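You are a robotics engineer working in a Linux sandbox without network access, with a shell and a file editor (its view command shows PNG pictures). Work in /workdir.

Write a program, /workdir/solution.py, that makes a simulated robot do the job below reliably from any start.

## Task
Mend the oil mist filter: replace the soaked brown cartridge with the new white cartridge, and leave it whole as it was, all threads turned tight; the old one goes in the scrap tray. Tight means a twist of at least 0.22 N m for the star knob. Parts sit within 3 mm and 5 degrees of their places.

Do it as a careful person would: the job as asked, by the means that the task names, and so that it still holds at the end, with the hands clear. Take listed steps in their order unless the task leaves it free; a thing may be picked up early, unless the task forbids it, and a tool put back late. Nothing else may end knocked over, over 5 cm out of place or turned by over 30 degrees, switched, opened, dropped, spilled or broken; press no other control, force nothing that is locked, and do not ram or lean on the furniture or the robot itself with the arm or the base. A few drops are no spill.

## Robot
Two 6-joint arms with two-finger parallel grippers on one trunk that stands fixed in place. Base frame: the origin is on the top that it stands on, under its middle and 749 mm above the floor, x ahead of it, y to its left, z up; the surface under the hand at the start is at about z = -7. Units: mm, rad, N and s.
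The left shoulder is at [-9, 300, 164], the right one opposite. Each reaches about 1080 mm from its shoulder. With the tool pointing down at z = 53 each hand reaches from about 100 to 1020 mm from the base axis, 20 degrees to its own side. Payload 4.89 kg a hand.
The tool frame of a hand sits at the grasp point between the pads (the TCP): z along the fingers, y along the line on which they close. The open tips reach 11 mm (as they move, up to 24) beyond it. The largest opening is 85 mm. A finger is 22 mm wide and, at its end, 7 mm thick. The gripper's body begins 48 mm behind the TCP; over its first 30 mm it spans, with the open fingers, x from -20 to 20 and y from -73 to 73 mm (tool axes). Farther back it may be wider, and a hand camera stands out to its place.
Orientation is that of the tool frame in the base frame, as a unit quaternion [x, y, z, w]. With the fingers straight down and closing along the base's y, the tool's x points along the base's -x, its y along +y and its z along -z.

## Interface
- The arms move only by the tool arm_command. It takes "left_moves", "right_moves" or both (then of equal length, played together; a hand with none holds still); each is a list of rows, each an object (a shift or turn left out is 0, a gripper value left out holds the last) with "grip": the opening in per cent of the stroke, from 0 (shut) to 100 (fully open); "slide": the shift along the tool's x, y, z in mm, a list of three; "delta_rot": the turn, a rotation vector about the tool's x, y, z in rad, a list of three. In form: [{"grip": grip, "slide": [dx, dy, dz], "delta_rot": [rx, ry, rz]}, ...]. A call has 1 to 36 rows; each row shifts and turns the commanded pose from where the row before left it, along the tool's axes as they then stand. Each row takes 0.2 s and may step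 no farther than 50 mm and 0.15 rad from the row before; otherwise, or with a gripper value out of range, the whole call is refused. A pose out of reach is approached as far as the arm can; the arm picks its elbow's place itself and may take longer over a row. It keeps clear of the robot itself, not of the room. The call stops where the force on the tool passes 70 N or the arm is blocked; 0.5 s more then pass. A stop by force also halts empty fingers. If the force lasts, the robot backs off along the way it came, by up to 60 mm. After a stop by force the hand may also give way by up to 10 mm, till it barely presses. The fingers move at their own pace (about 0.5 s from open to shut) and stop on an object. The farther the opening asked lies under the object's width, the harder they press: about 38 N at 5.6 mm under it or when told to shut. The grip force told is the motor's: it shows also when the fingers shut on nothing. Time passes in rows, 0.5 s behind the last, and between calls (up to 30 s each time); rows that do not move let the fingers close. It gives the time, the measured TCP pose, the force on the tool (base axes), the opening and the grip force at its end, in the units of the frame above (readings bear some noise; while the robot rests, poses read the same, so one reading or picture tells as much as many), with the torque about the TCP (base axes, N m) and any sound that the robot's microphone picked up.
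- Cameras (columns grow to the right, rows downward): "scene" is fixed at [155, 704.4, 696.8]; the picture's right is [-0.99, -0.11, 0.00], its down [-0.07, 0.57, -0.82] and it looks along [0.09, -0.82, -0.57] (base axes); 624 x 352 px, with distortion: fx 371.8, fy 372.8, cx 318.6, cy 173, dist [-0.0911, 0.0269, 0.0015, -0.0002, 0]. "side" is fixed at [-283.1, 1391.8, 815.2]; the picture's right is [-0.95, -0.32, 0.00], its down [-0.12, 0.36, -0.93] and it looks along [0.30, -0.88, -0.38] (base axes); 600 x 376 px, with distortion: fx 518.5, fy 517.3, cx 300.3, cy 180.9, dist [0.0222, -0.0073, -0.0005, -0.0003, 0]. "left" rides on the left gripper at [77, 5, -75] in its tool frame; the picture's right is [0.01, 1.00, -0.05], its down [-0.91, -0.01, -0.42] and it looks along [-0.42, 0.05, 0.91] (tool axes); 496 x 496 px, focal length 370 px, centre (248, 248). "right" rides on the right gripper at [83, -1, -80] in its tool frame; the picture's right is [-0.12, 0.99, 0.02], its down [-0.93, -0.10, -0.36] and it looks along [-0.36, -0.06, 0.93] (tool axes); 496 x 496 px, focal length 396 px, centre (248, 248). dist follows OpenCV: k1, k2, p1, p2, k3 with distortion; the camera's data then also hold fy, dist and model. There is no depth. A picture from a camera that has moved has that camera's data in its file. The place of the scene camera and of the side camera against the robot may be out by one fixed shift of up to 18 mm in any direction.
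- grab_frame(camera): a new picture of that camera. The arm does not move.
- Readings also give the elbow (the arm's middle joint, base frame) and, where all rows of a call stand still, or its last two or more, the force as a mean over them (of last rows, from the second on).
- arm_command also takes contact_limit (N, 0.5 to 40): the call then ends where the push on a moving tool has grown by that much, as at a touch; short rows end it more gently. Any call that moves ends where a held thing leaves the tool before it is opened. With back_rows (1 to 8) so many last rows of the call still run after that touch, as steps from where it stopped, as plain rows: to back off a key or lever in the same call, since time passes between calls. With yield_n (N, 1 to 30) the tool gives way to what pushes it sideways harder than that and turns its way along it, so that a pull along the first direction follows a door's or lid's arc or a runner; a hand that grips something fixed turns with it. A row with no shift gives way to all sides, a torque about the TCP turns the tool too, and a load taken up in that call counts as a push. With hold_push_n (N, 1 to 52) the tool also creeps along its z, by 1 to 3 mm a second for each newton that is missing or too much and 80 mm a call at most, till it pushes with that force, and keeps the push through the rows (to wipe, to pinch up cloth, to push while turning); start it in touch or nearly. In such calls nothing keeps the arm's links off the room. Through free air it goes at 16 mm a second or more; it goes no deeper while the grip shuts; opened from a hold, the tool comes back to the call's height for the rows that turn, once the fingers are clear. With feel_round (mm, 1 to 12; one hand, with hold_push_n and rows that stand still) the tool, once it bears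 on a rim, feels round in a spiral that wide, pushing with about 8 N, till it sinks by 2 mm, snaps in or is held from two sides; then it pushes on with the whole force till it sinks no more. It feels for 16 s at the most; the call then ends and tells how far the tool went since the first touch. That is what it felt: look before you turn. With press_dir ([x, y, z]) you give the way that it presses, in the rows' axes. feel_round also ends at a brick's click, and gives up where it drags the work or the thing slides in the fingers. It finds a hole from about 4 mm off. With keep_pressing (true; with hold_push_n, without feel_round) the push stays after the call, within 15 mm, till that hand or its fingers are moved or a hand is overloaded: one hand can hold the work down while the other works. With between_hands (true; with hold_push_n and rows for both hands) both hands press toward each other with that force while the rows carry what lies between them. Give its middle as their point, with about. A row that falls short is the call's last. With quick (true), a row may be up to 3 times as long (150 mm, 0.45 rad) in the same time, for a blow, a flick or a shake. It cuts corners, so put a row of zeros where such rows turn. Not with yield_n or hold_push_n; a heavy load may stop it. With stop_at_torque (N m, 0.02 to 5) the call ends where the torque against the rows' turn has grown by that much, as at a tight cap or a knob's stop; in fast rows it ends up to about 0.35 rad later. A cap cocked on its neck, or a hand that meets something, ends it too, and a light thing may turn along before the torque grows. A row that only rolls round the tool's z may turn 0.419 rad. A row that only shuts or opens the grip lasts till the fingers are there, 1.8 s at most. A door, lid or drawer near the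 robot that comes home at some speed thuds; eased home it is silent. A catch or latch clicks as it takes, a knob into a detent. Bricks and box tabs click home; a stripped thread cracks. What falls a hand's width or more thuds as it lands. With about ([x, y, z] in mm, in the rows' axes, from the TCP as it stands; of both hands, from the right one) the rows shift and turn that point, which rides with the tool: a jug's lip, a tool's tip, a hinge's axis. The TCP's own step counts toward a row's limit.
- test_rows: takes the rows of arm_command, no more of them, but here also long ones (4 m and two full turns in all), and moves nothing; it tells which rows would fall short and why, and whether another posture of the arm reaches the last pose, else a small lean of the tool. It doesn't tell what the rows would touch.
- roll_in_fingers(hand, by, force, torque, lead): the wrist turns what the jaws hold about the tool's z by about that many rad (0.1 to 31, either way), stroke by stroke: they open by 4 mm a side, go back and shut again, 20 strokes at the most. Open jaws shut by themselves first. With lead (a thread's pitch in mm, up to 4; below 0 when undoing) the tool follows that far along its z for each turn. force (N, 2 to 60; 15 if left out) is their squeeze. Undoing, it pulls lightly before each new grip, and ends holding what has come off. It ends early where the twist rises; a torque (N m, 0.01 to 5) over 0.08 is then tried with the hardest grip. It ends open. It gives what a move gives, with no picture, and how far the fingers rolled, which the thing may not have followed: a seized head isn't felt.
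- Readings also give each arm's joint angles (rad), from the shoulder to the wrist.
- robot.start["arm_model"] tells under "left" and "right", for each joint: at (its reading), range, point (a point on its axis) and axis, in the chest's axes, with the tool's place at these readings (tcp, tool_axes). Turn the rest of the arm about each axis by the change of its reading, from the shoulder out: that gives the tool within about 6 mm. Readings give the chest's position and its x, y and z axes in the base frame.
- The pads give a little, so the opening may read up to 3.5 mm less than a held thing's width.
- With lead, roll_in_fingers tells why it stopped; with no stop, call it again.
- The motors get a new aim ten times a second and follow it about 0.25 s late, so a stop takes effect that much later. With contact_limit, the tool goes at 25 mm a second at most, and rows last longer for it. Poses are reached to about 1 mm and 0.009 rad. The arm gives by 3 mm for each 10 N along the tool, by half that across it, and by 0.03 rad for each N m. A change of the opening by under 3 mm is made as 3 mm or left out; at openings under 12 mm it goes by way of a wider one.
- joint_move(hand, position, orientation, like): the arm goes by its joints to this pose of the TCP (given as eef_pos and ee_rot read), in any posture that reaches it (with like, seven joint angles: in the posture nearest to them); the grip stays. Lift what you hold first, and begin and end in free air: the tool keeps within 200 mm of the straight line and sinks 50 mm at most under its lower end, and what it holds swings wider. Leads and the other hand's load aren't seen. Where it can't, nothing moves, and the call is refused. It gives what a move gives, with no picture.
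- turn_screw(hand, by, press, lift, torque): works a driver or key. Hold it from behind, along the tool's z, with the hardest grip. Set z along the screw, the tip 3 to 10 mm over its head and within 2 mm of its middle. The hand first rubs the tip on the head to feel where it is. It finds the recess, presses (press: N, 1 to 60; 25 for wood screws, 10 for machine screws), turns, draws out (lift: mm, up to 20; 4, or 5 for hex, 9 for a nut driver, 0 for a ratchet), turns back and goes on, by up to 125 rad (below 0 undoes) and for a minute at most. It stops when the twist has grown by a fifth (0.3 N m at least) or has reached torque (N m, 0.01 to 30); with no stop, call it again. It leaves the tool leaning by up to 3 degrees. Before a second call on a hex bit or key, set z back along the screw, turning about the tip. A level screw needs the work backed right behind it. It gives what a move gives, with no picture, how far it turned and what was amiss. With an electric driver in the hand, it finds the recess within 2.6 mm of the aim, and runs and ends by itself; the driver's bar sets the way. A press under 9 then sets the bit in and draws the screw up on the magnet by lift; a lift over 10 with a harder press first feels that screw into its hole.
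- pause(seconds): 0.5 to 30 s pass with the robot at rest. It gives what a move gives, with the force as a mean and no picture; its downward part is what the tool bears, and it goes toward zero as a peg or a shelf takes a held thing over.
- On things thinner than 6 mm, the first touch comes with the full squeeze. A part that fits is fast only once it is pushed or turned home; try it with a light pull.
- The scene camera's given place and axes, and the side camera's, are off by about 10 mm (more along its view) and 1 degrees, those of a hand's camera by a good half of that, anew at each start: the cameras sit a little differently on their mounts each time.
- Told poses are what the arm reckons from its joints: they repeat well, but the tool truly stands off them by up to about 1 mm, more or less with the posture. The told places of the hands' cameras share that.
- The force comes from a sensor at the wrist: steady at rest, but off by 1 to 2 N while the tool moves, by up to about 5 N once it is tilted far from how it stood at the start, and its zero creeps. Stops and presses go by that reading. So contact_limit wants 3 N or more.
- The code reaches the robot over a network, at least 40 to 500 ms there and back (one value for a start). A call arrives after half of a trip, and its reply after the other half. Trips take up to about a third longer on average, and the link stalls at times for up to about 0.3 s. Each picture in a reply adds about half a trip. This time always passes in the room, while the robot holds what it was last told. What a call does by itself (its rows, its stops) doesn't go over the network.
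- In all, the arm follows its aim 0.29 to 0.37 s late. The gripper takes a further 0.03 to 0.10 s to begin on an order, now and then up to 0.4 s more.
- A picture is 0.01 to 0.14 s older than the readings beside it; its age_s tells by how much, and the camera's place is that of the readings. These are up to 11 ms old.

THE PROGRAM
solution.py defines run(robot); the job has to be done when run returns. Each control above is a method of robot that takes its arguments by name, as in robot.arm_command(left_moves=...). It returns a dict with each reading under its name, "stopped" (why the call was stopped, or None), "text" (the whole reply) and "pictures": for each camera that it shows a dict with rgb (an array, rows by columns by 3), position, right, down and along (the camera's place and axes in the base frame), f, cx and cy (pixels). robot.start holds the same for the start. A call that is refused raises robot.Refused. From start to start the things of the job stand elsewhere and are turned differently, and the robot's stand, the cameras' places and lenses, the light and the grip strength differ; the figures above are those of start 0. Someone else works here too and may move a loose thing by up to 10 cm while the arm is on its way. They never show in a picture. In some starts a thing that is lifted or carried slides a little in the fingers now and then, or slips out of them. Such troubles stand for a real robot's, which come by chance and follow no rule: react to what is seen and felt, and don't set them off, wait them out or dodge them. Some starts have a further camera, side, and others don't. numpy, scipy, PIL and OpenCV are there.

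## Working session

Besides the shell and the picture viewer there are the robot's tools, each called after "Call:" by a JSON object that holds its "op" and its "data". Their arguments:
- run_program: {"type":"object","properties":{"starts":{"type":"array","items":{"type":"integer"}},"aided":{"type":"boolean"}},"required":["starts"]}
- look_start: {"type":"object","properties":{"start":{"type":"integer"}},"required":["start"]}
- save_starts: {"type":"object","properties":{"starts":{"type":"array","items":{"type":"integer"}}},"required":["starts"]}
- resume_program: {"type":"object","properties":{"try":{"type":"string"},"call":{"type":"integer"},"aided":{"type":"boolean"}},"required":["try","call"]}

Start 0 reads:
t: 0.0
left_eef_pos: [380.7, 80.7, 437.3]
left_ee_rot: [-0.001, 1.0, 0.0, 0.0]
left_ft_force: [0.0, 0.0, 0.0]
left_wrist_torque: [-0.01, 0.0, 0.0]
left_width: 85.3
left_grip_force: 0.0
left_joint angles: [0.522, -0.08, 0.0, 1.415, 1.335, 1.571, 0.524]
left_elbow: [27.0, 431.0, 588.1]
right_eef_pos: [461.2, -319.8, 415.1]
right_ee_rot: [0.0, 1.0, -0.001, 0.001]
right_ft_force: [0.0, 0.0, -0.1]
right_wrist_torque: [0.0, 0.0, 0.0]
right_width: 85.3
right_grip_force: 0.1
right_joint angles: [-0.084, -0.22, 0.0, 1.59, 1.37, 1.573, -0.084]
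right_elbow: [-32.1, -405.1, 579.0]
chest position: [-0.1, 0.1, 164.2]
chest axes: [[1.0, -0.0001, 0.0], [0.0001, 1.0, 0.0], [0.0, 0.0, 1.0]]
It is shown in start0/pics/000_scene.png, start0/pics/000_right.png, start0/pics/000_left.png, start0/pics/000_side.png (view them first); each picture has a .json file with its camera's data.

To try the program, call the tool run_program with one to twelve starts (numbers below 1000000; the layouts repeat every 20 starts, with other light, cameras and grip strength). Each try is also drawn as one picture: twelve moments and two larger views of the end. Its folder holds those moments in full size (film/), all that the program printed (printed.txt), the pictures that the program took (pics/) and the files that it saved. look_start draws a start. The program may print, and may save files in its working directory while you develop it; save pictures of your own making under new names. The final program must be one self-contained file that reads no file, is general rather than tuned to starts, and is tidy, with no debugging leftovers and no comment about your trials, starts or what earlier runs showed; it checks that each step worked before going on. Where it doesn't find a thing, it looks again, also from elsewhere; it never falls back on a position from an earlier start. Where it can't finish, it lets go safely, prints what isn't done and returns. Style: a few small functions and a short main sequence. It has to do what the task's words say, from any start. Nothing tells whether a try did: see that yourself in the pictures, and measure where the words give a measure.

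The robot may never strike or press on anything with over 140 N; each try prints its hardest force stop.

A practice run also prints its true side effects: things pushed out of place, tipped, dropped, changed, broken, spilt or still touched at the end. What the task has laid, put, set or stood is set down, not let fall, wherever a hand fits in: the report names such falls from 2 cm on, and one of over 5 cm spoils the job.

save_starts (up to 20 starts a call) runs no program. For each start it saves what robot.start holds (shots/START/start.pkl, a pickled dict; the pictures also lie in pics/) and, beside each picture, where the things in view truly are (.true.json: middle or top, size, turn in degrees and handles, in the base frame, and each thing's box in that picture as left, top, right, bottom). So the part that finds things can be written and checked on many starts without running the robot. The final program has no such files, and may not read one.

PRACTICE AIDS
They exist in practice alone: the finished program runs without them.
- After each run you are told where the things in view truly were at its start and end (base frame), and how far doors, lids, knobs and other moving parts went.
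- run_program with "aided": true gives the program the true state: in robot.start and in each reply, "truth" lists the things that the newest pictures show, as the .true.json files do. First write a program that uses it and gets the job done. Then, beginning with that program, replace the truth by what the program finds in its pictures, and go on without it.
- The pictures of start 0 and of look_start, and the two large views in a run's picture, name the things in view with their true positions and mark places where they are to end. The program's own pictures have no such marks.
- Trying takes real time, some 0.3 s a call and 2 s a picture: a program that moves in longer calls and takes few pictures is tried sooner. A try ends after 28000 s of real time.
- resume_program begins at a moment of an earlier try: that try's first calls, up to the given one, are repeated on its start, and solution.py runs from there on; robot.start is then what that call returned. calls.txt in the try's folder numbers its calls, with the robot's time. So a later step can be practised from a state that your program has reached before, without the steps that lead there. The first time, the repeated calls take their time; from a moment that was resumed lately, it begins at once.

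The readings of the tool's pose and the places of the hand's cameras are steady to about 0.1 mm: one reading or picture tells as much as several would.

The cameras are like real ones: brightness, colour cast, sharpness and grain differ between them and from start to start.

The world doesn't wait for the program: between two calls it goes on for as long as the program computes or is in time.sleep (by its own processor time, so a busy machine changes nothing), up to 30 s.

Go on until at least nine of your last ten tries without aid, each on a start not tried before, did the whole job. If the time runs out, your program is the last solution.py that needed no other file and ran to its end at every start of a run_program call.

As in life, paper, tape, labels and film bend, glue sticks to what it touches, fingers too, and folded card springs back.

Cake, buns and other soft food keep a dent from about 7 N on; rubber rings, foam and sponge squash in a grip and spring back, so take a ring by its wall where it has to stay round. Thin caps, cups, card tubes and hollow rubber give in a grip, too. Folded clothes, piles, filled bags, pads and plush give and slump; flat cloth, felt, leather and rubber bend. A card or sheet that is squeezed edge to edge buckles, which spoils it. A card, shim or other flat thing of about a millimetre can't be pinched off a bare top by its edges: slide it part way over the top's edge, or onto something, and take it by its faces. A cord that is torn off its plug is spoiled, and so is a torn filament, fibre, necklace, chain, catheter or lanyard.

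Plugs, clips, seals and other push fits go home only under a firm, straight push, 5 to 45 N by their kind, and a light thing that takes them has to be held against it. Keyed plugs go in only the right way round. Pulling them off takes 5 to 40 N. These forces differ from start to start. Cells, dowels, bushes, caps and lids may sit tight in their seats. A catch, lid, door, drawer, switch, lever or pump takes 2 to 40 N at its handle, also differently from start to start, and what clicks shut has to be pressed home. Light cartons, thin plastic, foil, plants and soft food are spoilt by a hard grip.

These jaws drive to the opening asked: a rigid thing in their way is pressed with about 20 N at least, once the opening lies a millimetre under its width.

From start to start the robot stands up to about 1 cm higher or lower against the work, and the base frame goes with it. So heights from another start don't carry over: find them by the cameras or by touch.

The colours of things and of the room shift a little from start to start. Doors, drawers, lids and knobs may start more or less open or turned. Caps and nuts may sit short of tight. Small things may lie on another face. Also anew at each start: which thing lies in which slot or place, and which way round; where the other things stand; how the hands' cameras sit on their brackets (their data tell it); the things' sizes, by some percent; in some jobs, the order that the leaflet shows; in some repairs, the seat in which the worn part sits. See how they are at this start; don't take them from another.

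```bash
cd /workdir; ls -laR . | head -50; cat start0/pics/*.json; nproc; free -g
```

```text
.:
total 16
drwxr-xr-x  4 agent agent 4096 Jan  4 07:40 .
drwxr-xr-x 22 root  root  4096 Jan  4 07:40 ..
drwxr-xr-x  2 agent agent 4096 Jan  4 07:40 pics
drwxr-xr-x  3 agent agent 4096 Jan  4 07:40 start0

./pics:
total 8
drwxr-xr-x 2 agent agent 4096 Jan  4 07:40 .
drwxr-xr-x 4 agent agent 4096 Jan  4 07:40 ..

./start0:
total 12
drwxr-xr-x 3 agent agent 4096 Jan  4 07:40 .
drwxr-xr-x 4 agent agent 4096 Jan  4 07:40 ..
drwxr-xr-x 2 agent agent 4096 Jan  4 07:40 pics

./start0/pics:
total 1472
drwxr-xr-x 2 agent agent   4096 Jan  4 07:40 .
drwxr-xr-x 3 agent agent   4096 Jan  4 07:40 ..
-rw-r--r-- 1 agent agent    194 Jan  1  1970 000_left.json
-rw-r--r-- 1 agent agent 390948 Jan  1  1970 000_left.png
-rw-r--r-- 1 agent agent    197 Jan  1  1970 000_right.json
-rw-r--r-- 1 agent agent 356941 Jan  1  1970 000_right.png
-rw-r--r-- 1 agent agent    275 Jan  1  1970 000_scene.json
-rw-r--r-- 1 agent agent 329279 Jan  1  1970 000_scene.png
-rw-r--r-- 1 agent agent    278 Jan  1  1970 000_side.json
-rw-r--r-- 1 agent agent 395172 Jan  1  1970 000_side.png
{"position": [302.8, 85.4, 513.7], "right": [-0.0149, 0.9988, 0.0466], "down": [0.9072, -0.0061, 0.4207], "along": [0.4205, 0.0485, -0.906], "f": 369.7, "cx": 248.0, "cy": 248.0, "age_s": 0.023}{"position": [378.6, -321.7, 494.1], "right": [0.1154, 0.9931, -0.0238], "down": [0.9261, -0.0989, 0.3639], "along": [0.3591, -0.064, -0.9311], "f": 395.6, "cx": 248.0, "cy": 248.0, "age_s": 0.033}{"position": [155.0, 704.4, 696.8], "right": [-0.9934, -0.1147, 0.0], "down": [-0.0655, 0.5678, -0.8206], "along": [0.0941, -0.8151, -0.5716], "f": 371.8, "cx": 318.6, "cy": 173.0, "fy": 372.8, "dist": [-0.0911, 0.0269, 0.0015, -0.0002, 0], "model":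 "radial", "age_s": 0.021}{"position": [-283.1, 1391.8, 815.2], "right": [-0.9458, -0.3247, 0.0], "down": [-0.1224, 0.3565, -0.9262], "along": [0.3007, -0.8761, -0.3769], "f": 518.5, "cx": 300.3, "cy": 180.9, "fy": 517.3, "dist": [0.0222, -0.0073, -0.0005, -0.0003, 0], "model": "radial", "age_s": 0.044}2
               total        used        free      shared  buff/cache   available
Mem:               3           0           3           0           0           3
Swap:              0           0           0
```

View /workdir/start0/pics/000_scene.png

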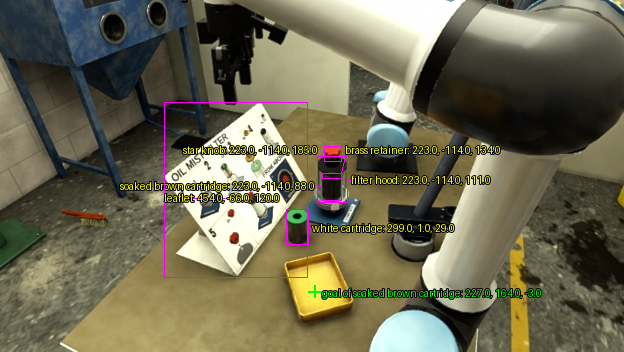

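View /workdir/start0/pics/000_right.png

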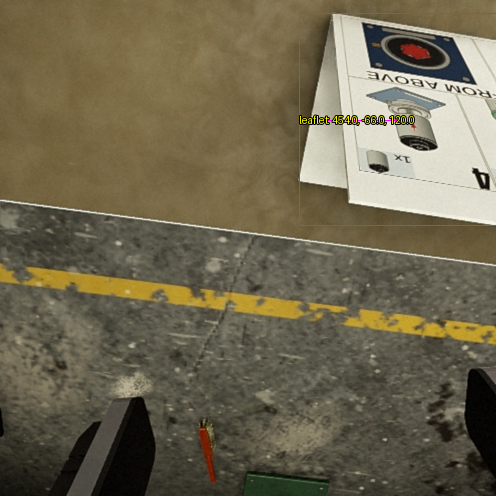

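View /workdir/start0/pics/000_left.png

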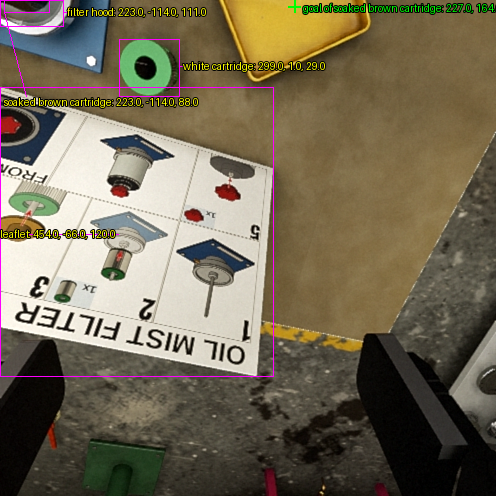

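View /workdir/start0/pics/000_side.png

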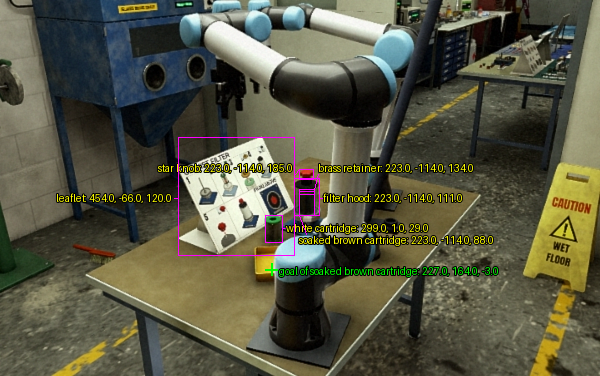

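Call:
{"op": "save_starts", "data": {"starts": [0,1,2,3,4,5,6,7,8,9,10,11,12,13,14,15,16,17,18,19]}}

```text
shots/0: start.pkl, pics/000_scene.true.json, pics/000_right.true.json, pics/000_left.true.json, pics/000_side.true.json
shots/1: start.pkl, pics/000_scene.true.json, pics/000_right.true.json, pics/000_left.true.json, pics/000_side.true.json
shots/2: start.pkl, pics/000_scene.true.json, pics/000_right.true.json, pics/000_left.true.json, pics/000_side.true.json
shots/3: start.pkl, pics/000_scene.true.json, pics/000_right.true.json, pics/000_left.true.json, pics/000_side.true.json
shots/4: start.pkl, pics/000_scene.true.json, pics/000_right.true.json, pics/000_left.true.json, pics/000_side.true.json
shots/5: start.pkl, pics/000_scene.true.json, pics/000_right.true.json, pics/000_left.true.json, pics/000_side.true.json
shots/6: start.pkl, pics/000_scene.true.json, pics/000_right.true.json, pics/000_left.true.json, pics/000_side.true.json
shots/7: start.pkl, pics/000_scene.true.json, pics/000_right.true.json, pics/000_left.true.json, pics/000_side.true.json
shots/8: start.pkl, pics/000_scene.true.json, pics/000_right.true.json, pics/000_left.true.json, pics/000_side.true.json
shots/9: start.pkl, pics/000_scene.true.json, pics/000_right.true.json, pics/000_left.true.json, pics/000_side.true.json
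shots/10: start.pkl, pics/000_scene.true.json, pics/000_right.true.json, pics/000_left.true.json, pics/000_side.true.json
shots/11: start.pkl, pics/000_scene.true.json, pics/000_right.true.json, pics/000_left.true.json, pics/000_side.true.json
shots/12: start.pkl, pics/000_scene.true.json, pics/000_right.true.json, pics/000_left.true.json, pics/000_side.true.json
shots/13: start.pkl, pics/000_scene.true.json, pics/000_right.true.json, pics/000_left.true.json, pics/000_side.true.json
shots/14: start.pkl, pics/000_scene.true.json, pics/000_right.true.json, pics/000_left.true.json, pics/000_side.true.json
shots/15: start.pkl, pics/000_scene.true.json, pics/000_right.true.json, pics/000_left.true.json, pics/000_side.true.json
shots/16: start.pkl, pics/000_scene.true.json, pics/000_right.true.json, pics/000_left.true.json, pics/000_side.true.json
shots/17: start.pkl, pics/000_scene.true.json, pics/000_right.true.json, pics/000_left.true.json, pics/000_side.true.json
shots/18: start.pkl, pics/000_scene.true.json, pics/000_right.true.json, pics/000_left.true.json, pics/000_side.true.json
shots/19: start.pkl, pics/000_scene.true.json, pics/000_right.true.json, pics/000_left.true.json, pics/000_side.true.json
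```

```bash
cd /workdir; ls . shots shots/0 shots/0/pics; cat shots/0/pics/*scene.true.json
```

```text
.:
pics
shots
start0

shots:
0
1
10
11
12
13
14
15
16
17
18
19
2
3
4
5
6
7
8
9

shots/0:
pics
start.pkl

shots/0/pics:
000_left.json
000_left.png
000_left.true.json
000_right.json
000_right.png
000_right.true.json
000_scene.json
000_scene.png
000_scene.true.json
000_side.json
000_side.png
000_side.true.json
{"time_s": 0.0, "things": [{"name": "white cartridge", "centre": [299.0, 1.0, 29.0], "size": [54.0, 53.0, 73.0], "yaw": -2.0, "tilt": 0, "foot_top_z": [-7.0, 66.0], "box": [286, 209, 308, 244]}, {"name": "brass retainer", "centre": [223.0, -114.0, 134.0], "size": [50.0, 50.0, 19.0], "yaw": -105.0, "tilt": 0, "foot_top_z": [125.0, 144.0], "box": [322, 173, 341, 178]}, {"name": "filter hood", "centre": [223.0, -114.0, 111.0], "size": [80.0, 80.0, 119.0], "yaw": -105.0, "tilt": 0, "foot_top_z": [51.0, 171.0], "box": [317, 156, 347, 202]}, {"name": "star knob", "centre": [223.0, -114.0, 185.0], "size": [42.0, 42.0, 25.0], "yaw": 47.0, "tilt": 0, "foot_top_z": [173.0, 198.0], "box": [324, 146, 341, 161]}, {"name": "soaked brown cartridge", "centre": [223.0, -114.0, 88.0], "size": [54.0, 53.0, 73.0], "yaw": -105.0, "tilt": 0, "foot_top_z": [51.0, 125.0], "box": [321, 173, 341, 200]}, {"name": "mist scrap", "top": [227.0, 164.0, -3.0], "size": [145.0, 113.0], "yaw": -65.0}, {"name": "leaflet", "centre": [454.0, -66.0, 120.0], "size": [402.0, 184.0, 254.0], "yaw": -106.0, "tilt": 0, "foot_top_z": [-7.0, 247.0], "box": [164, 102, 307, 277]}]}
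```

```bash
cd /workdir; cat > tr.py <<'E'
import json,glob,pickle,numpy as np,sys
for s in range(20):
    th={}
    for f in glob.glob(f'shots/{s}/pics/*.true.json'):
        for t in json.load(open(f))['things']: th[t['name']]=t
    st=pickle.load(open(f'shots/{s}/start.pkl','rb'))
    print('==',s,st['left_eef_pos'],st['right_eef_pos'],st['pictures']['scene']['position'])
    for n,t in sorted(th.items()):
        print('   ',n,t.get('centre',t.get('top')),t['size'],t['yaw'],t.get('tilt'),t.get('foot_top_z'))
E
python3 tr.py; python3 -c "
import pickle
st=pickle.load(open('shots/0/start.pkl','rb'))
for k,v in st.items():
    if k!='pictures': print(k,v)
print({k:{a:b for a,b in v.items() if a!='rgb'} for k,v in st['pictures'].items()})
"
```

```text
== 0 [380.7, 80.7, 437.3] [461.2, -319.8, 415.1] [155.  704.4 696.8]
    brass retainer [223.0, -114.0, 134.0] [50.0, 50.0, 19.0] -105.0 0 [125.0, 144.0]
    filter hood [223.0, -114.0, 111.0] [80.0, 80.0, 119.0] -105.0 0 [51.0, 171.0]
    leaflet [454.0, -66.0, 120.0] [402.0, 184.0, 254.0] -106.0 0 [-7.0, 247.0]
    mist scrap [227.0, 164.0, -3.0] [145.0, 113.0] -65.0 None None
    soaked brown cartridge [223.0, -114.0, 88.0] [54.0, 53.0, 73.0] -105.0 0 [51.0, 125.0]
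    star knob [223.0, -114.0, 185.0] [42.0, 42.0, 25.0] 47.0 0 [173.0, 198.0]
    white cartridge [299.0, 1.0, 29.0] [54.0, 53.0, 73.0] -2.0 0 [-7.0, 66.0]
== 1 [443.7, 167.3, 421.0] [431.5, -197.0, 467.8] [ -81.6   44.4 1041.1]
    brass retainer [316.0, -67.0, 141.0] [50.0, 50.0, 19.0] -83.0 0 [132.0, 150.0]
    filter hood [316.0, -67.0, 118.0] [80.0, 80.0, 120.0] -83.0 0 [58.0, 178.0]
    leaflet [520.0, -91.0, 137.0] [437.0, 200.0, 276.0] -80.0 0 [-1.0, 276.0]
    mist scrap [251.0, 274.0, 3.0] [147.0, 122.0] -85.0 None None
    soaked brown cartridge [316.0, -67.0, 95.0] [55.0, 53.0, 73.0] -83.0 0 [58.0, 132.0]
    star knob [316.0, -67.0, 190.0] [42.0, 42.0, 25.0] -83.0 0 [178.0, 203.0]
    white cartridge [208.0, 52.0, 36.0] [55.0, 53.0, 73.0] -74.0 0 [-1.0, 73.0]
== 2 [381.6, 71.0, 451.4] [513.3, -281.8, 433.3] [-665.   247.5 1063.4]
    brass retainer [295.0, -79.0, 136.0] [52.0, 52.0, 19.0] -60.0 0 [126.0, 146.0]
    filter hood [295.0, -79.0, 112.0] [82.0, 82.0, 123.0] -60.0 0 [51.0, 174.0]
    leaflet [448.0, 95.0, 115.0] [397.0, 182.0, 251.0] -61.0 0 [-10.0, 241.0]
    mist scrap [110.0, 208.0, -6.0] [134.0, 114.0] -75.0 None None
    soaked brown cartridge [295.0, -79.0, 88.0] [56.0, 55.0, 76.0] -60.0 0 [51.0, 126.0]
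    star knob [295.0, -79.0, 189.0] [43.0, 43.0, 26.0] 128.0 0 [176.0, 202.0]
    white cartridge [302.0, -229.0, 28.0] [56.0, 55.0, 76.0] -166.0 0 [-10.0, 66.0]
== 3 [372.7, 106.9, 454.7] [495.5, -263.8, 426.2] [-342.5  316.6  805.6]
    brass retainer [256.0, -78.0, 138.0] [50.0, 50.0, 19.0] -82.0 0 [128.0, 147.0]
    filter hood [256.0, -78.0, 115.0] [79.0, 79.0, 119.0] -82.0 0 [55.0, 174.0]
    leaflet [473.0, -71.0, 124.0] [403.0, 185.0, 255.0] -74.0 0 [-3.0, 252.0]
    mist scrap [150.0, 187.0, 1.0] [138.0, 121.0] 92.0 None None
    soaked brown cartridge [256.0, -78.0, 92.0] [54.0, 53.0, 73.0] -82.0 0 [55.0, 128.0]
    star knob [256.0, -78.0, 188.0] [42.0, 42.0, 25.0] -129.0 0 [175.0, 201.0]
    white cartridge [273.0, 50.0, 33.0] [54.0, 53.0, 73.0] -49.0 0 [-3.0, 70.0]
== 4 [464.7, 95.4, 358.3] [494.2, -265.2, 407.8] [825.8 -80.2 850.8]
    brass retainer [247.0, -120.0, 119.0] [45.0, 45.0, 17.0] -102.0 0 [111.0, 127.0]
    filter hood [247.0, -120.0, 98.0] [72.0, 72.0, 108.0] -102.0 0 [44.0, 152.0]
    leaflet [473.0, -254.0, 126.0] [424.0, 194.0, 268.0] -100.0 0 [-8.0, 260.0]
    mist scrap [278.0, 239.0, -4.0] [137.0, 112.0] -89.0 None None
    scrap tray [278.0, 239.0, 6.0] [143.0, 117.0, 30.0] -89.0 0 [-8.0, 21.0]
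    soaked brown cartridge [247.0, -120.0, 77.0] [49.0, 48.0, 66.0] -102.0 0 [44.0, 111.0]
    star knob [247.0, -120.0, 163.0] [38.0, 38.0, 23.0] -102.0 0 [152.0, 175.0]
    white cartridge [251.0, 8.0, 25.0] [49.0, 48.0, 66.0] -66.0 0 [-8.0, 58.0]
== 5 [535.2, 167.8, 372.3] [511.8, -348.1, 443.7] [652.6 627.4 725.4]
    brass retainer [270.0, -138.0, 125.0] [46.0, 46.0, 17.0] -96.0 0 [116.0, 133.0]
    filter hood [270.0, -138.0, 104.0] [73.0, 73.0, 110.0] -96.0 0 [49.0, 158.0]
    leaflet [515.0, -89.0, 120.0] [396.0, 182.0, 250.0] -106.0 0 [-5.0, 245.0]
    mist scrap [277.0, 229.0, -1.0] [156.0, 115.0] -97.0 None None
    soaked brown cartridge [270.0, -138.0, 82.0] [50.0, 49.0, 67.0] -96.0 0 [49.0, 116.0]
    star knob [270.0, -138.0, 171.0] [39.0, 39.0, 23.0] -105.0 0 [160.0, 183.0]
    white cartridge [229.0, 57.0, 28.0] [50.0, 49.0, 67.0] -31.0 0 [-5.0, 62.0]
== 6 [559.7, 34.5, 382.8] [609.0, -499.0, 365.9] [237.7 725.2 676.7]
    brass retainer [274.0, -158.0, 132.0] [48.0, 48.0, 18.0] -101.0 0 [123.0, 141.0]
    filter hood [274.0, -158.0, 110.0] [76.0, 76.0, 114.0] -101.0 0 [53.0, 167.0]
    leaflet [533.0, -149.0, 122.0] [395.0, 181.0, 249.0] -106.0 0 [-3.0, 246.0]
    mist scrap [322.0, 188.0, 1.0] [153.0, 116.0] -86.0 None None
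    soaked brown cartridge [274.0, -158.0, 88.0] [52.0, 51.0, 70.0] -101.0 0 [53.0, 123.0]
    star knob [274.0, -158.0, 179.0] [40.0, 40.0, 24.0] -101.0 0 [167.0, 191.0]
    white cartridge [269.0, 29.0, 32.0] [52.0, 51.0, 70.0] 30.0 0 [-3.0, 67.0]
== 7 [536.2, 164.4, 382.8] [547.1, -363.6, 395.4] [-245.6  315.2  632.4]
    brass retainer [324.0, -72.0, 120.0] [45.0, 45.0, 17.0] -78.0 0 [111.0, 128.0]
    filter hood [324.0, -72.0, 99.0] [71.0, 71.0, 106.0] -78.0 0 [46.0, 153.0]
    leaflet [570.0, -48.0, 131.0] [434.0, 199.0, 274.0] -78.0 0 [-6.0, 268.0]
    mist scrap [290.0, 137.0, -2.0] [144.0, 118.0] 99.0 None None
    soaked brown cartridge [324.0, -72.0, 79.0] [49.0, 47.0, 65.0] -78.0 0 [46.0, 111.0]
    star knob [324.0, -72.0, 164.0] [37.0, 37.0, 22.0] -78.0 0 [153.0, 175.0]
    white cartridge [417.0, -78.0, 26.0] [49.0, 47.0, 65.0] -3.0 0 [-6.0, 59.0]
== 8 [471.8, 53.5, 447.4] [506.0, -419.1, 405.6] [137.  636.3 669.8]
    brass retainer [264.0, -74.0, 132.0] [50.0, 50.0, 19.0] -98.0 0 [122.0, 141.0]
    filter hood [264.0, -74.0, 109.0] [79.0, 79.0, 119.0] -98.0 0 [49.0, 168.0]
    leaflet [532.0, -114.0, 129.0] [437.0, 201.0, 276.0] -98.0 0 [-9.0, 267.0]
    mist scrap [345.0, 118.0, -5.0] [147.0, 108.0] -78.0 None None
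    soaked brown cartridge [264.0, -74.0, 86.0] [54.0, 53.0, 73.0] -98.0 0 [49.0, 122.0]
    star knob [264.0, -74.0, 181.0] [42.0, 42.0, 25.0] -98.0 0 [168.0, 193.0]
    white cartridge [244.0, -203.0, 27.0] [54.0, 53.0, 73.0] -141.0 0 [-9.0, 64.0]
== 9 [474.2, 18.4, 438.1] [477.4, -476.1, 466.6] [196.6 679.6 693.8]
    brass retainer [316.0, -147.0, 143.0] [52.0, 52.0, 19.0] -103.0 0 [133.0, 152.0]
    filter hood [316.0, -147.0, 119.0] [82.0, 82.0, 123.0] -103.0 0 [58.0, 180.0]
    leaflet [584.0, -189.0, 139.0] [447.0, 205.0, 282.0] -102.0 0 [-2.0, 280.0]
    mist scrap [404.0, 68.0, 1.0] [147.0, 110.0] 23.0 None None
    scrap tray [404.0, 68.0, 12.0] [153.0, 116.0, 28.0] 23.0 0 [-2.0, 26.0]
    soaked brown cartridge [316.0, -147.0, 95.0] [56.0, 55.0, 75.0] -103.0 0 [58.0, 133.0]
    star knob [316.0, -147.0, 196.0] [43.0, 43.0, 26.0] -77.0 0 [183.0, 209.0]
    white cartridge [165.0, -78.0, 35.0] [56.0, 55.0, 75.0] -111.0 0 [-2.0, 73.0]
== 10 [371.4, 115.5, 446.4] [468.1, -308.7, 398.1] [-127.2  411.8  860.3]
    brass retainer [300.0, -113.0, 128.0] [48.0, 48.0, 18.0] -90.0 0 [119.0, 137.0]
    filter hood [300.0, -113.0, 106.0] [76.0, 76.0, 113.0] -90.0 0 [49.0, 162.0]
    leaflet [483.0, -14.0, 116.0] [390.0, 179.0, 246.0] -92.0 0 [-7.0, 239.0]
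    mist scrap [275.0, 242.0, -3.0] [136.0, 123.0] -96.0 None None
    soaked brown cartridge [300.0, -113.0, 84.0] [52.0, 50.0, 70.0] -90.0 0 [49.0, 119.0]
    star knob [300.0, -113.0, 175.0] [40.0, 40.0, 24.0] 131.0 0 [163.0, 187.0]
    white cartridge [328.0, 23.0, 28.0] [52.0, 50.0, 70.0] -112.0 0 [-7.0, 63.0]
== 11 [461.3, 110.7, 418.0] [626.5, -375.4, 357.4] [-77.7  15.5 819.3]
    brass retainer [194.0, -139.0, 122.0] [45.0, 45.0, 17.0] -93.0 0 [114.0, 131.0]
    filter hood [194.0, -139.0, 102.0] [71.0, 71.0, 107.0] -93.0 0 [48.0, 155.0]
    leaflet [423.0, -266.0, 129.0] [424.0, 194.0, 268.0] -97.0 0 [-4.0, 263.0]
    mist scrap [175.0, 218.0, -1.0] [154.0, 110.0] -93.0 None None
    soaked brown cartridge [194.0, -139.0, 81.0] [49.0, 48.0, 66.0] -93.0 0 [48.0, 114.0]
    star knob [194.0, -139.0, 166.0] [38.0, 38.0, 23.0] -93.0 0 [155.0, 178.0]
    white cartridge [330.0, 32.0, 28.0] [49.0, 48.0, 66.0] -55.0 0 [-4.0, 61.0]
== 12 [448.6, 155.2, 434.7] [493.2, -267.6, 378.5] [1007.9  819.9 1348.1]
    brass retainer [330.0, -99.0, 140.0] [51.0, 51.0, 19.0] -84.0 0 [130.0, 149.0]
    filter hood [330.0, -99.0, 116.0] [81.0, 81.0, 122.0] -84.0 0 [55.0, 177.0]
    leaflet [523.0, -7.0, 130.0] [427.0, 196.0, 269.0] -89.0 0 [-4.0, 265.0]
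    mist scrap [276.0, 222.0, 0.0] [153.0, 107.0] -94.0 None None
    soaked brown cartridge [330.0, -99.0, 93.0] [55.0, 54.0, 75.0] -84.0 0 [55.0, 130.0]
    star knob [330.0, -99.0, 191.0] [43.0, 43.0, 26.0] -48.0 0 [179.0, 204.0]
    white cartridge [220.0, 65.0, 33.0] [55.0, 54.0, 75.0] 126.0 0 [-4.0, 70.0]
== 13 [554.9, 82.1, 372.0] [491.4, -463.5, 411.6] [ 906.  -689.9 1117.8]
    brass retainer [293.0, -171.0, 122.0] [46.0, 46.0, 17.0] -102.0 0 [114.0, 131.0]
    filter hood [293.0, -171.0, 101.0] [72.0, 72.0, 108.0] -102.0 0 [47.0, 155.0]
    leaflet [473.0, -266.0, 127.0] [423.0, 194.0, 267.0] -99.0 0 [-6.0, 261.0]
    mist scrap [339.0, 183.0, -3.0] [149.0, 108.0] -104.0 None None
    scrap tray [339.0, 183.0, 8.0] [155.0, 114.0, 28.0] -104.0 0 [-6.0, 22.0]
    soaked brown cartridge [293.0, -171.0, 80.0] [49.0, 48.0, 67.0] -102.0 0 [47.0, 114.0]
    star knob [293.0, -171.0, 167.0] [38.0, 38.0, 23.0] 104.0 0 [156.0, 179.0]
    white cartridge [196.0, -19.0, 27.0] [49.0, 48.0, 67.0] -133.0 0 [-6.0, 60.0]
== 14 [555.1, 80.4, 365.9] [483.7, -387.4, 444.7] [123.4 686.9 638.6]
    brass retainer [240.0, -116.0, 122.0] [46.0, 46.0, 17.0] -100.0 0 [113.0, 130.0]
    filter hood [240.0, -116.0, 101.0] [73.0, 73.0, 109.0] -100.0 0 [46.0, 155.0]
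    leaflet [491.0, -238.0, 122.0] [412.0, 189.0, 260.0] -104.0 0 [-8.0, 252.0]
    mist scrap [321.0, 129.0, -3.0] [139.0, 115.0] 119.0 None None
    scrap tray [321.0, 129.0, 8.0] [145.0, 121.0, 32.0] 119.0 0 [-8.0, 24.0]
    soaked brown cartridge [240.0, -116.0, 80.0] [50.0, 49.0, 67.0] -100.0 0 [46.0, 113.0]
    star knob [240.0, -116.0, 169.0] [38.0, 38.0, 23.0] 140.0 0 [157.0, 180.0]
    white cartridge [283.0, -8.0, 26.0] [50.0, 49.0, 67.0] -147.0 0 [-8.0, 59.0]
== 15 [444.7, 166.1, 438.5] [516.3, -219.9, 403.0] [1012.1  250.2 1074.5]
    brass retainer [291.0, -96.0, 125.0] [46.0, 46.0, 17.0] -84.0 0 [117.0, 134.0]
    filter hood [291.0, -96.0, 104.0] [73.0, 73.0, 109.0] -84.0 0 [50.0, 159.0]
    leaflet [490.0, -156.0, 122.0] [399.0, 183.0, 252.0] -77.0 0 [-4.0, 248.0]
    mist scrap [238.0, 244.0, 0.0] [150.0, 118.0] -81.0 None None
    soaked brown cartridge [291.0, -96.0, 83.0] [50.0, 49.0, 67.0] -84.0 0 [50.0, 117.0]
    star knob [291.0, -96.0, 173.0] [38.0, 38.0, 23.0] 48.0 0 [162.0, 185.0]
    white cartridge [121.0, 56.0, 30.0] [50.0, 49.0, 67.0] -34.0 0 [-4.0, 63.0]
== 16 [381.0, 79.2, 457.0] [476.7, -295.4, 462.3] [ 100.7 -716.8  659.3]
    brass retainer [348.0, -110.0, 141.0] [51.0, 51.0, 19.0] -99.0 0 [131.0, 150.0]
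    filter hood [348.0, -110.0, 117.0] [81.0, 81.0, 121.0] -99.0 0 [57.0, 178.0]
    mist scrap [318.0, 138.0, 1.0] [155.0, 122.0] -177.0 None None
    soaked brown cartridge [348.0, -110.0, 94.0] [55.0, 54.0, 74.0] -99.0 0 [57.0, 131.0]
    star knob [348.0, -110.0, 191.0] [42.0, 42.0, 25.0] 71.0 0 [178.0, 204.0]
    white cartridge [254.0, 8.0, 34.0] [55.0, 54.0, 74.0] -25.0 0 [-3.0, 72.0]
== 17 [371.4, 114.4, 447.7] [575.8, -405.1, 403.4] [-209.4 1159.4 1077.7]
    brass retainer [360.0, -77.0, 125.0] [45.0, 45.0, 17.0] -90.0 0 [117.0, 134.0]
    filter hood [360.0, -77.0, 105.0] [71.0, 71.0, 106.0] -90.0 0 [52.0, 158.0]
    mist scrap [375.0, 87.0, 4.0] [143.0, 110.0] 91.0 None None
    scrap tray [375.0, 87.0, 16.0] [149.0, 116.0, 32.0] 91.0 0 [0.0, 32.0]
    soaked brown cartridge [360.0, -77.0, 84.0] [48.0, 47.0, 65.0] -90.0 0 [52.0, 117.0]
    star knob [360.0, -77.0, 169.0] [37.0, 37.0, 22.0] -90.0 0 [158.0, 180.0]
    white cartridge [232.0, -54.0, 32.0] [48.0, 47.0, 65.0] 168.0 0 [0.0, 65.0]
== 18 [441.3, 175.5, 454.6] [537.8, -159.4, 376.3] [434.7 605.1 763.9]
    brass retainer [311.0, -44.0, 137.0] [51.0, 51.0, 19.0] -92.0 0 [128.0, 147.0]
    filter hood [311.0, -44.0, 114.0] [81.0, 81.0, 121.0] -92.0 0 [54.0, 174.0]
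    leaflet [571.0, 1.0, 135.0] [446.0, 204.0, 281.0] -90.0 0 [-6.0, 276.0]
    mist scrap [287.0, 197.0, -2.0] [148.0, 107.0] 172.0 None None
    soaked brown cartridge [311.0, -44.0, 91.0] [55.0, 54.0, 74.0] -92.0 0 [54.0, 128.0]
    star knob [311.0, -44.0, 187.0] [42.0, 42.0, 25.0] -92.0 0 [174.0, 200.0]
    white cartridge [331.0, 86.0, 31.0] [55.0, 54.0, 74.0] -157.0 0 [-6.0, 68.0]
== 19 [460.4, 114.7, 373.4] [537.0, -429.4, 369.4] [ 86.6 414.5 929. ]
    brass retainer [321.0, -130.0, 125.0] [46.0, 46.0, 17.0] -97.0 0 [117.0, 134.0]
    filter hood [321.0, -130.0, 104.0] [74.0, 74.0, 110.0] -97.0 0 [49.0, 159.0]
    leaflet [595.0, -89.0, 134.0] [441.0, 202.0, 279.0] -98.0 0 [-5.0, 273.0]
    mist scrap [365.0, 112.0, -1.0] [153.0, 119.0] 158.0 None None
    scrap tray [365.0, 112.0, 10.0] [159.0, 126.0, 31.0] 158.0 0 [-5.0, 25.0]
    soaked brown cartridge [321.0, -130.0, 83.0] [50.0, 49.0, 68.0] -97.0 0 [49.0, 117.0]
    star knob [321.0, -130.0, 173.0] [39.0, 39.0, 23.0] -107.0 0 [162.0, 185.0]
    white cartridge [184.0, -67.0, 28.0] [50.0, 49.0, 68.0] -28.0 0 [-5.0, 62.0]
stopped None
text t: 0.0
left_eef_pos: [380.7, 80.7, 437.3]
left_ee_rot: [-0.001, 1.0, 0.0, 0.0]
left_ft_force: [0.0, 0.0, 0.0]
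left_wrist_torque: [-0.01, 0.0, 0.0]
left_width: 85.3
left_grip_force: 0.0
left_joint angles: [0.522, -0.08, 0.0, 1.415, 1.335, 1.571, 0.524]
left_elbow: [27.0, 431.0, 588.1]
right_eef_pos: [461.2, -319.8, 415.1]
right_ee_rot: [0.0, 1.0, -0.001, 0.001]
right_ft_force: [0.0, 0.0, -0.1]
right_wrist_torque: [0.0, 0.0, 0.0]
right_width: 85.3
right_grip_force: 0.1
right_joint angles: [-0.084, -0.22, 0.0, 1.59, 1.37, 1.573, -0.084]
right_elbow: [-32.1, -405.1, 579.0]
chest position: [-0.1, 0.1, 164.2]
chest axes: [[1.0, -0.0001, 0.0], [0.0001, 1.0, 0.0], [0.0, 0.0, 1.0]]
t 0.0
left_eef_pos [380.7, 80.7, 437.3]
left_ee_rot [-0.001, 1.0, 0.0, 0.0]
left_ft_force [0.0, 0.0, 0.0]
left_wrist_torque [-0.01, 0.0, 0.0]
left_width 85.3
left_grip_force 0.0
left_joint angles [0.522, -0.08, 0.0, 1.415, 1.335, 1.571, 0.524]
left_elbow [27.0, 431.0, 588.1]
right_eef_pos [461.2, -319.8, 415.1]
right_ee_rot [0.0, 1.0, -0.001, 0.001]
right_ft_force [0.0, 0.0, -0.1]
right_wrist_torque [0.0, 0.0, 0.0]
right_width 85.3
right_grip_force 0.1
right_joint angles [-0.084, -0.22, 0.0, 1.59, 1.37, 1.573, -0.084]
right_elbow [-32.1, -405.1, 579.0]
chest position [-0.1, 0.1, 164.2]
chest axes [[1.0, -0.0001, 0.0], [0.0001, 1.0, 0.0], [0.0, 0.0, 1.0]]
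arm_model {'left': {'at': [0.52238, -0.08046, 0.00017, 1.41546, 1.33535, 1.57062, 0.52395], 'range': [[-2.96706, 2.96706], [-1.65806, 1.95477], [0.0, 0.0], [0.03491, 2.86234], [-1.15192, 4.76475], [-2.96706, 2.96706], [-3.05433, 3.05433]], 'point': [[60.0, 420.0, 0.0], [-8.9, 300.4, 0.0], [-8.9, 300.4, 0.0], [26.9, 431.0, 423.7], [357.2, 240.8, 515.3], [293.8, 130.8, 515.3], [380.5, 80.8, 415.3]], 'axis': [[0.0, 0.0, -1.0], [0.4989, 0.8666, 0.0], [0.0, 0.0, 0.0], [0.4989, 0.8666, 0.0], [-0.4989, -0.8666, 0.0], [0.8666, -0.4989, 0.0005], [-0.0003, 0.0004, 1.0]], 'slides': [False, False, False, False, False, False, False], 'tcp': [380.6, 80.8, 273.3], 'tool_axes': [[-1.0, -0.0015, -0.0003], [-0.0015, 1.0, -0.0004], [0.0003, -0.0004, -1.0]]}, 'right': {'at': [-0.08447, -0.22061, 0.0, 1.59017, 1.37078, 1.57184, -0.08447], 'range': [[-2.96706, 2.96706], [-1.65806, 1.95477], [0.0, 0.0], [0.03491, 2.86234], [-1.15192, 4.76475], [-2.96706, 2.96706], [-3.05433, 3.05433]], 'point': [[60.0, -420.0, 0.0], [71.6, -282.5, 0.0], [71.6, -282.5, 0.0], [-32.0, -405.2, 414.7], [350.7, -437.6, 493.1], [361.4, -311.1, 493.1], [461.1, -319.6, 393.2]], 'axis': [[0.0, 0.0, 1.0], [0.0844, 0.9964, 0.0], [0.0, 0.0, 0.0], [0.0844, 0.9964, 0.0], [-0.0844, -0.9964, 0.0], [-0.9964, 0.0844, -0.0012], [0.0012, -0.0011, -1.0]], 'slides': [False, False, False, False, False, False, False], 'tcp': [461.3, -319.8, 251.2], 'tool_axes': [[-1.0, 0.0, -0.0012], [0.0, 1.0, -0.0011], [0.0012, -0.0011, -1.0]]}}
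{'scene': {'position': array([155. , 704.4, 696.8]), 'right': array([-0.9934, -0.1147,  0.    ]), 'down': array([-0.0655,  0.5678, -0.8206]), 'along': array([ 0.0941, -0.8151, -0.5716]), 'f': 371.8, 'cx': 318.6, 'cy': 173.0, 'fy': 372.8, 'dist': array([-0.0911,  0.0269,  0.0015, -0.0002,  0.    ]), 'model': 'radial', 'age_s': 0.021}, 'right': {'position': array([ 378.6, -321.7,  494.1]), 'right': array([ 0.1154,  0.9931, -0.0238]), 'down': array([ 0.9261, -0.0989,  0.3639]), 'along': array([ 0.3591, -0.064 , -0.9311]), 'f': 395.6, 'cx': 248.0, 'cy': 248.0, 'age_s': 0.033}, 'left': {'position': array([302.8,  85.4, 513.7]), 'right': array([-0.0149,  0.9988,  0.0466]), 'down': array([ 0.9072, -0.0061,  0.4207]), 'along': array([ 0.4205,  0.0485, -0.906 ]), 'f': 369.7, 'cx': 248.0, 'cy': 248.0, 'age_s': 0.023}, 'side': {'position': array([-283.1, 1391.8,  815.2]), 'right': array([-0.9458, -0.3247,  0.    ]), 'down': array([-0.1224,  0.3565, -0.9262]), 'along': array([ 0.3007, -0.8761, -0.3769]), 'f': 518.5, 'cx': 300.3, 'cy': 180.9, 'fy': 517.3, 'dist': array([ 0.0222, -0.0073, -0.0005, -0.0003,  0.    ]), 'model': 'radial', 'age_s': 0.044}}
```

```bash
cd /workdir; cat > mont.py <<'E'
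import sys,cv2,numpy as np
def mont(files,out,cols=3,w=640):
    ims=[cv2.imread(f) if isinstance(f,str) else f for f in files]
    ims=[cv2.resize(i,(w,int(i.shape[0]*w/i.shape[1])),interpolation=cv2.INTER_CUBIC) for i in ims]
    h=max(i.shape[0] for i in ims); rows=-(-len(ims)//cols)
    M=np.zeros((rows*h,cols*w,3),np.uint8)
    for k,i in enumerate(ims):
        if isinstance(files[k],str): cv2.putText(i,files[k][-32:],(4,14),0,0.45,(0,255,255),1)
        M[k//cols*h:k//cols*h+i.shape[0],k%cols*w:(k%cols+1)*w]=i
    cv2.imwrite(out,M)
if __name__=='__main__':
    mont(sys.argv[4:],sys.argv[1],int(sys.argv[2]),int(sys.argv[3]))
E
python3 mont.py pics/m1.png 3 640 shots/{0..11}/pics/000_scene.png; python3 mont.py pics/m2.png 3 640 shots/{12..19}/pics/000_scene.png
```

```text
(no output)
```

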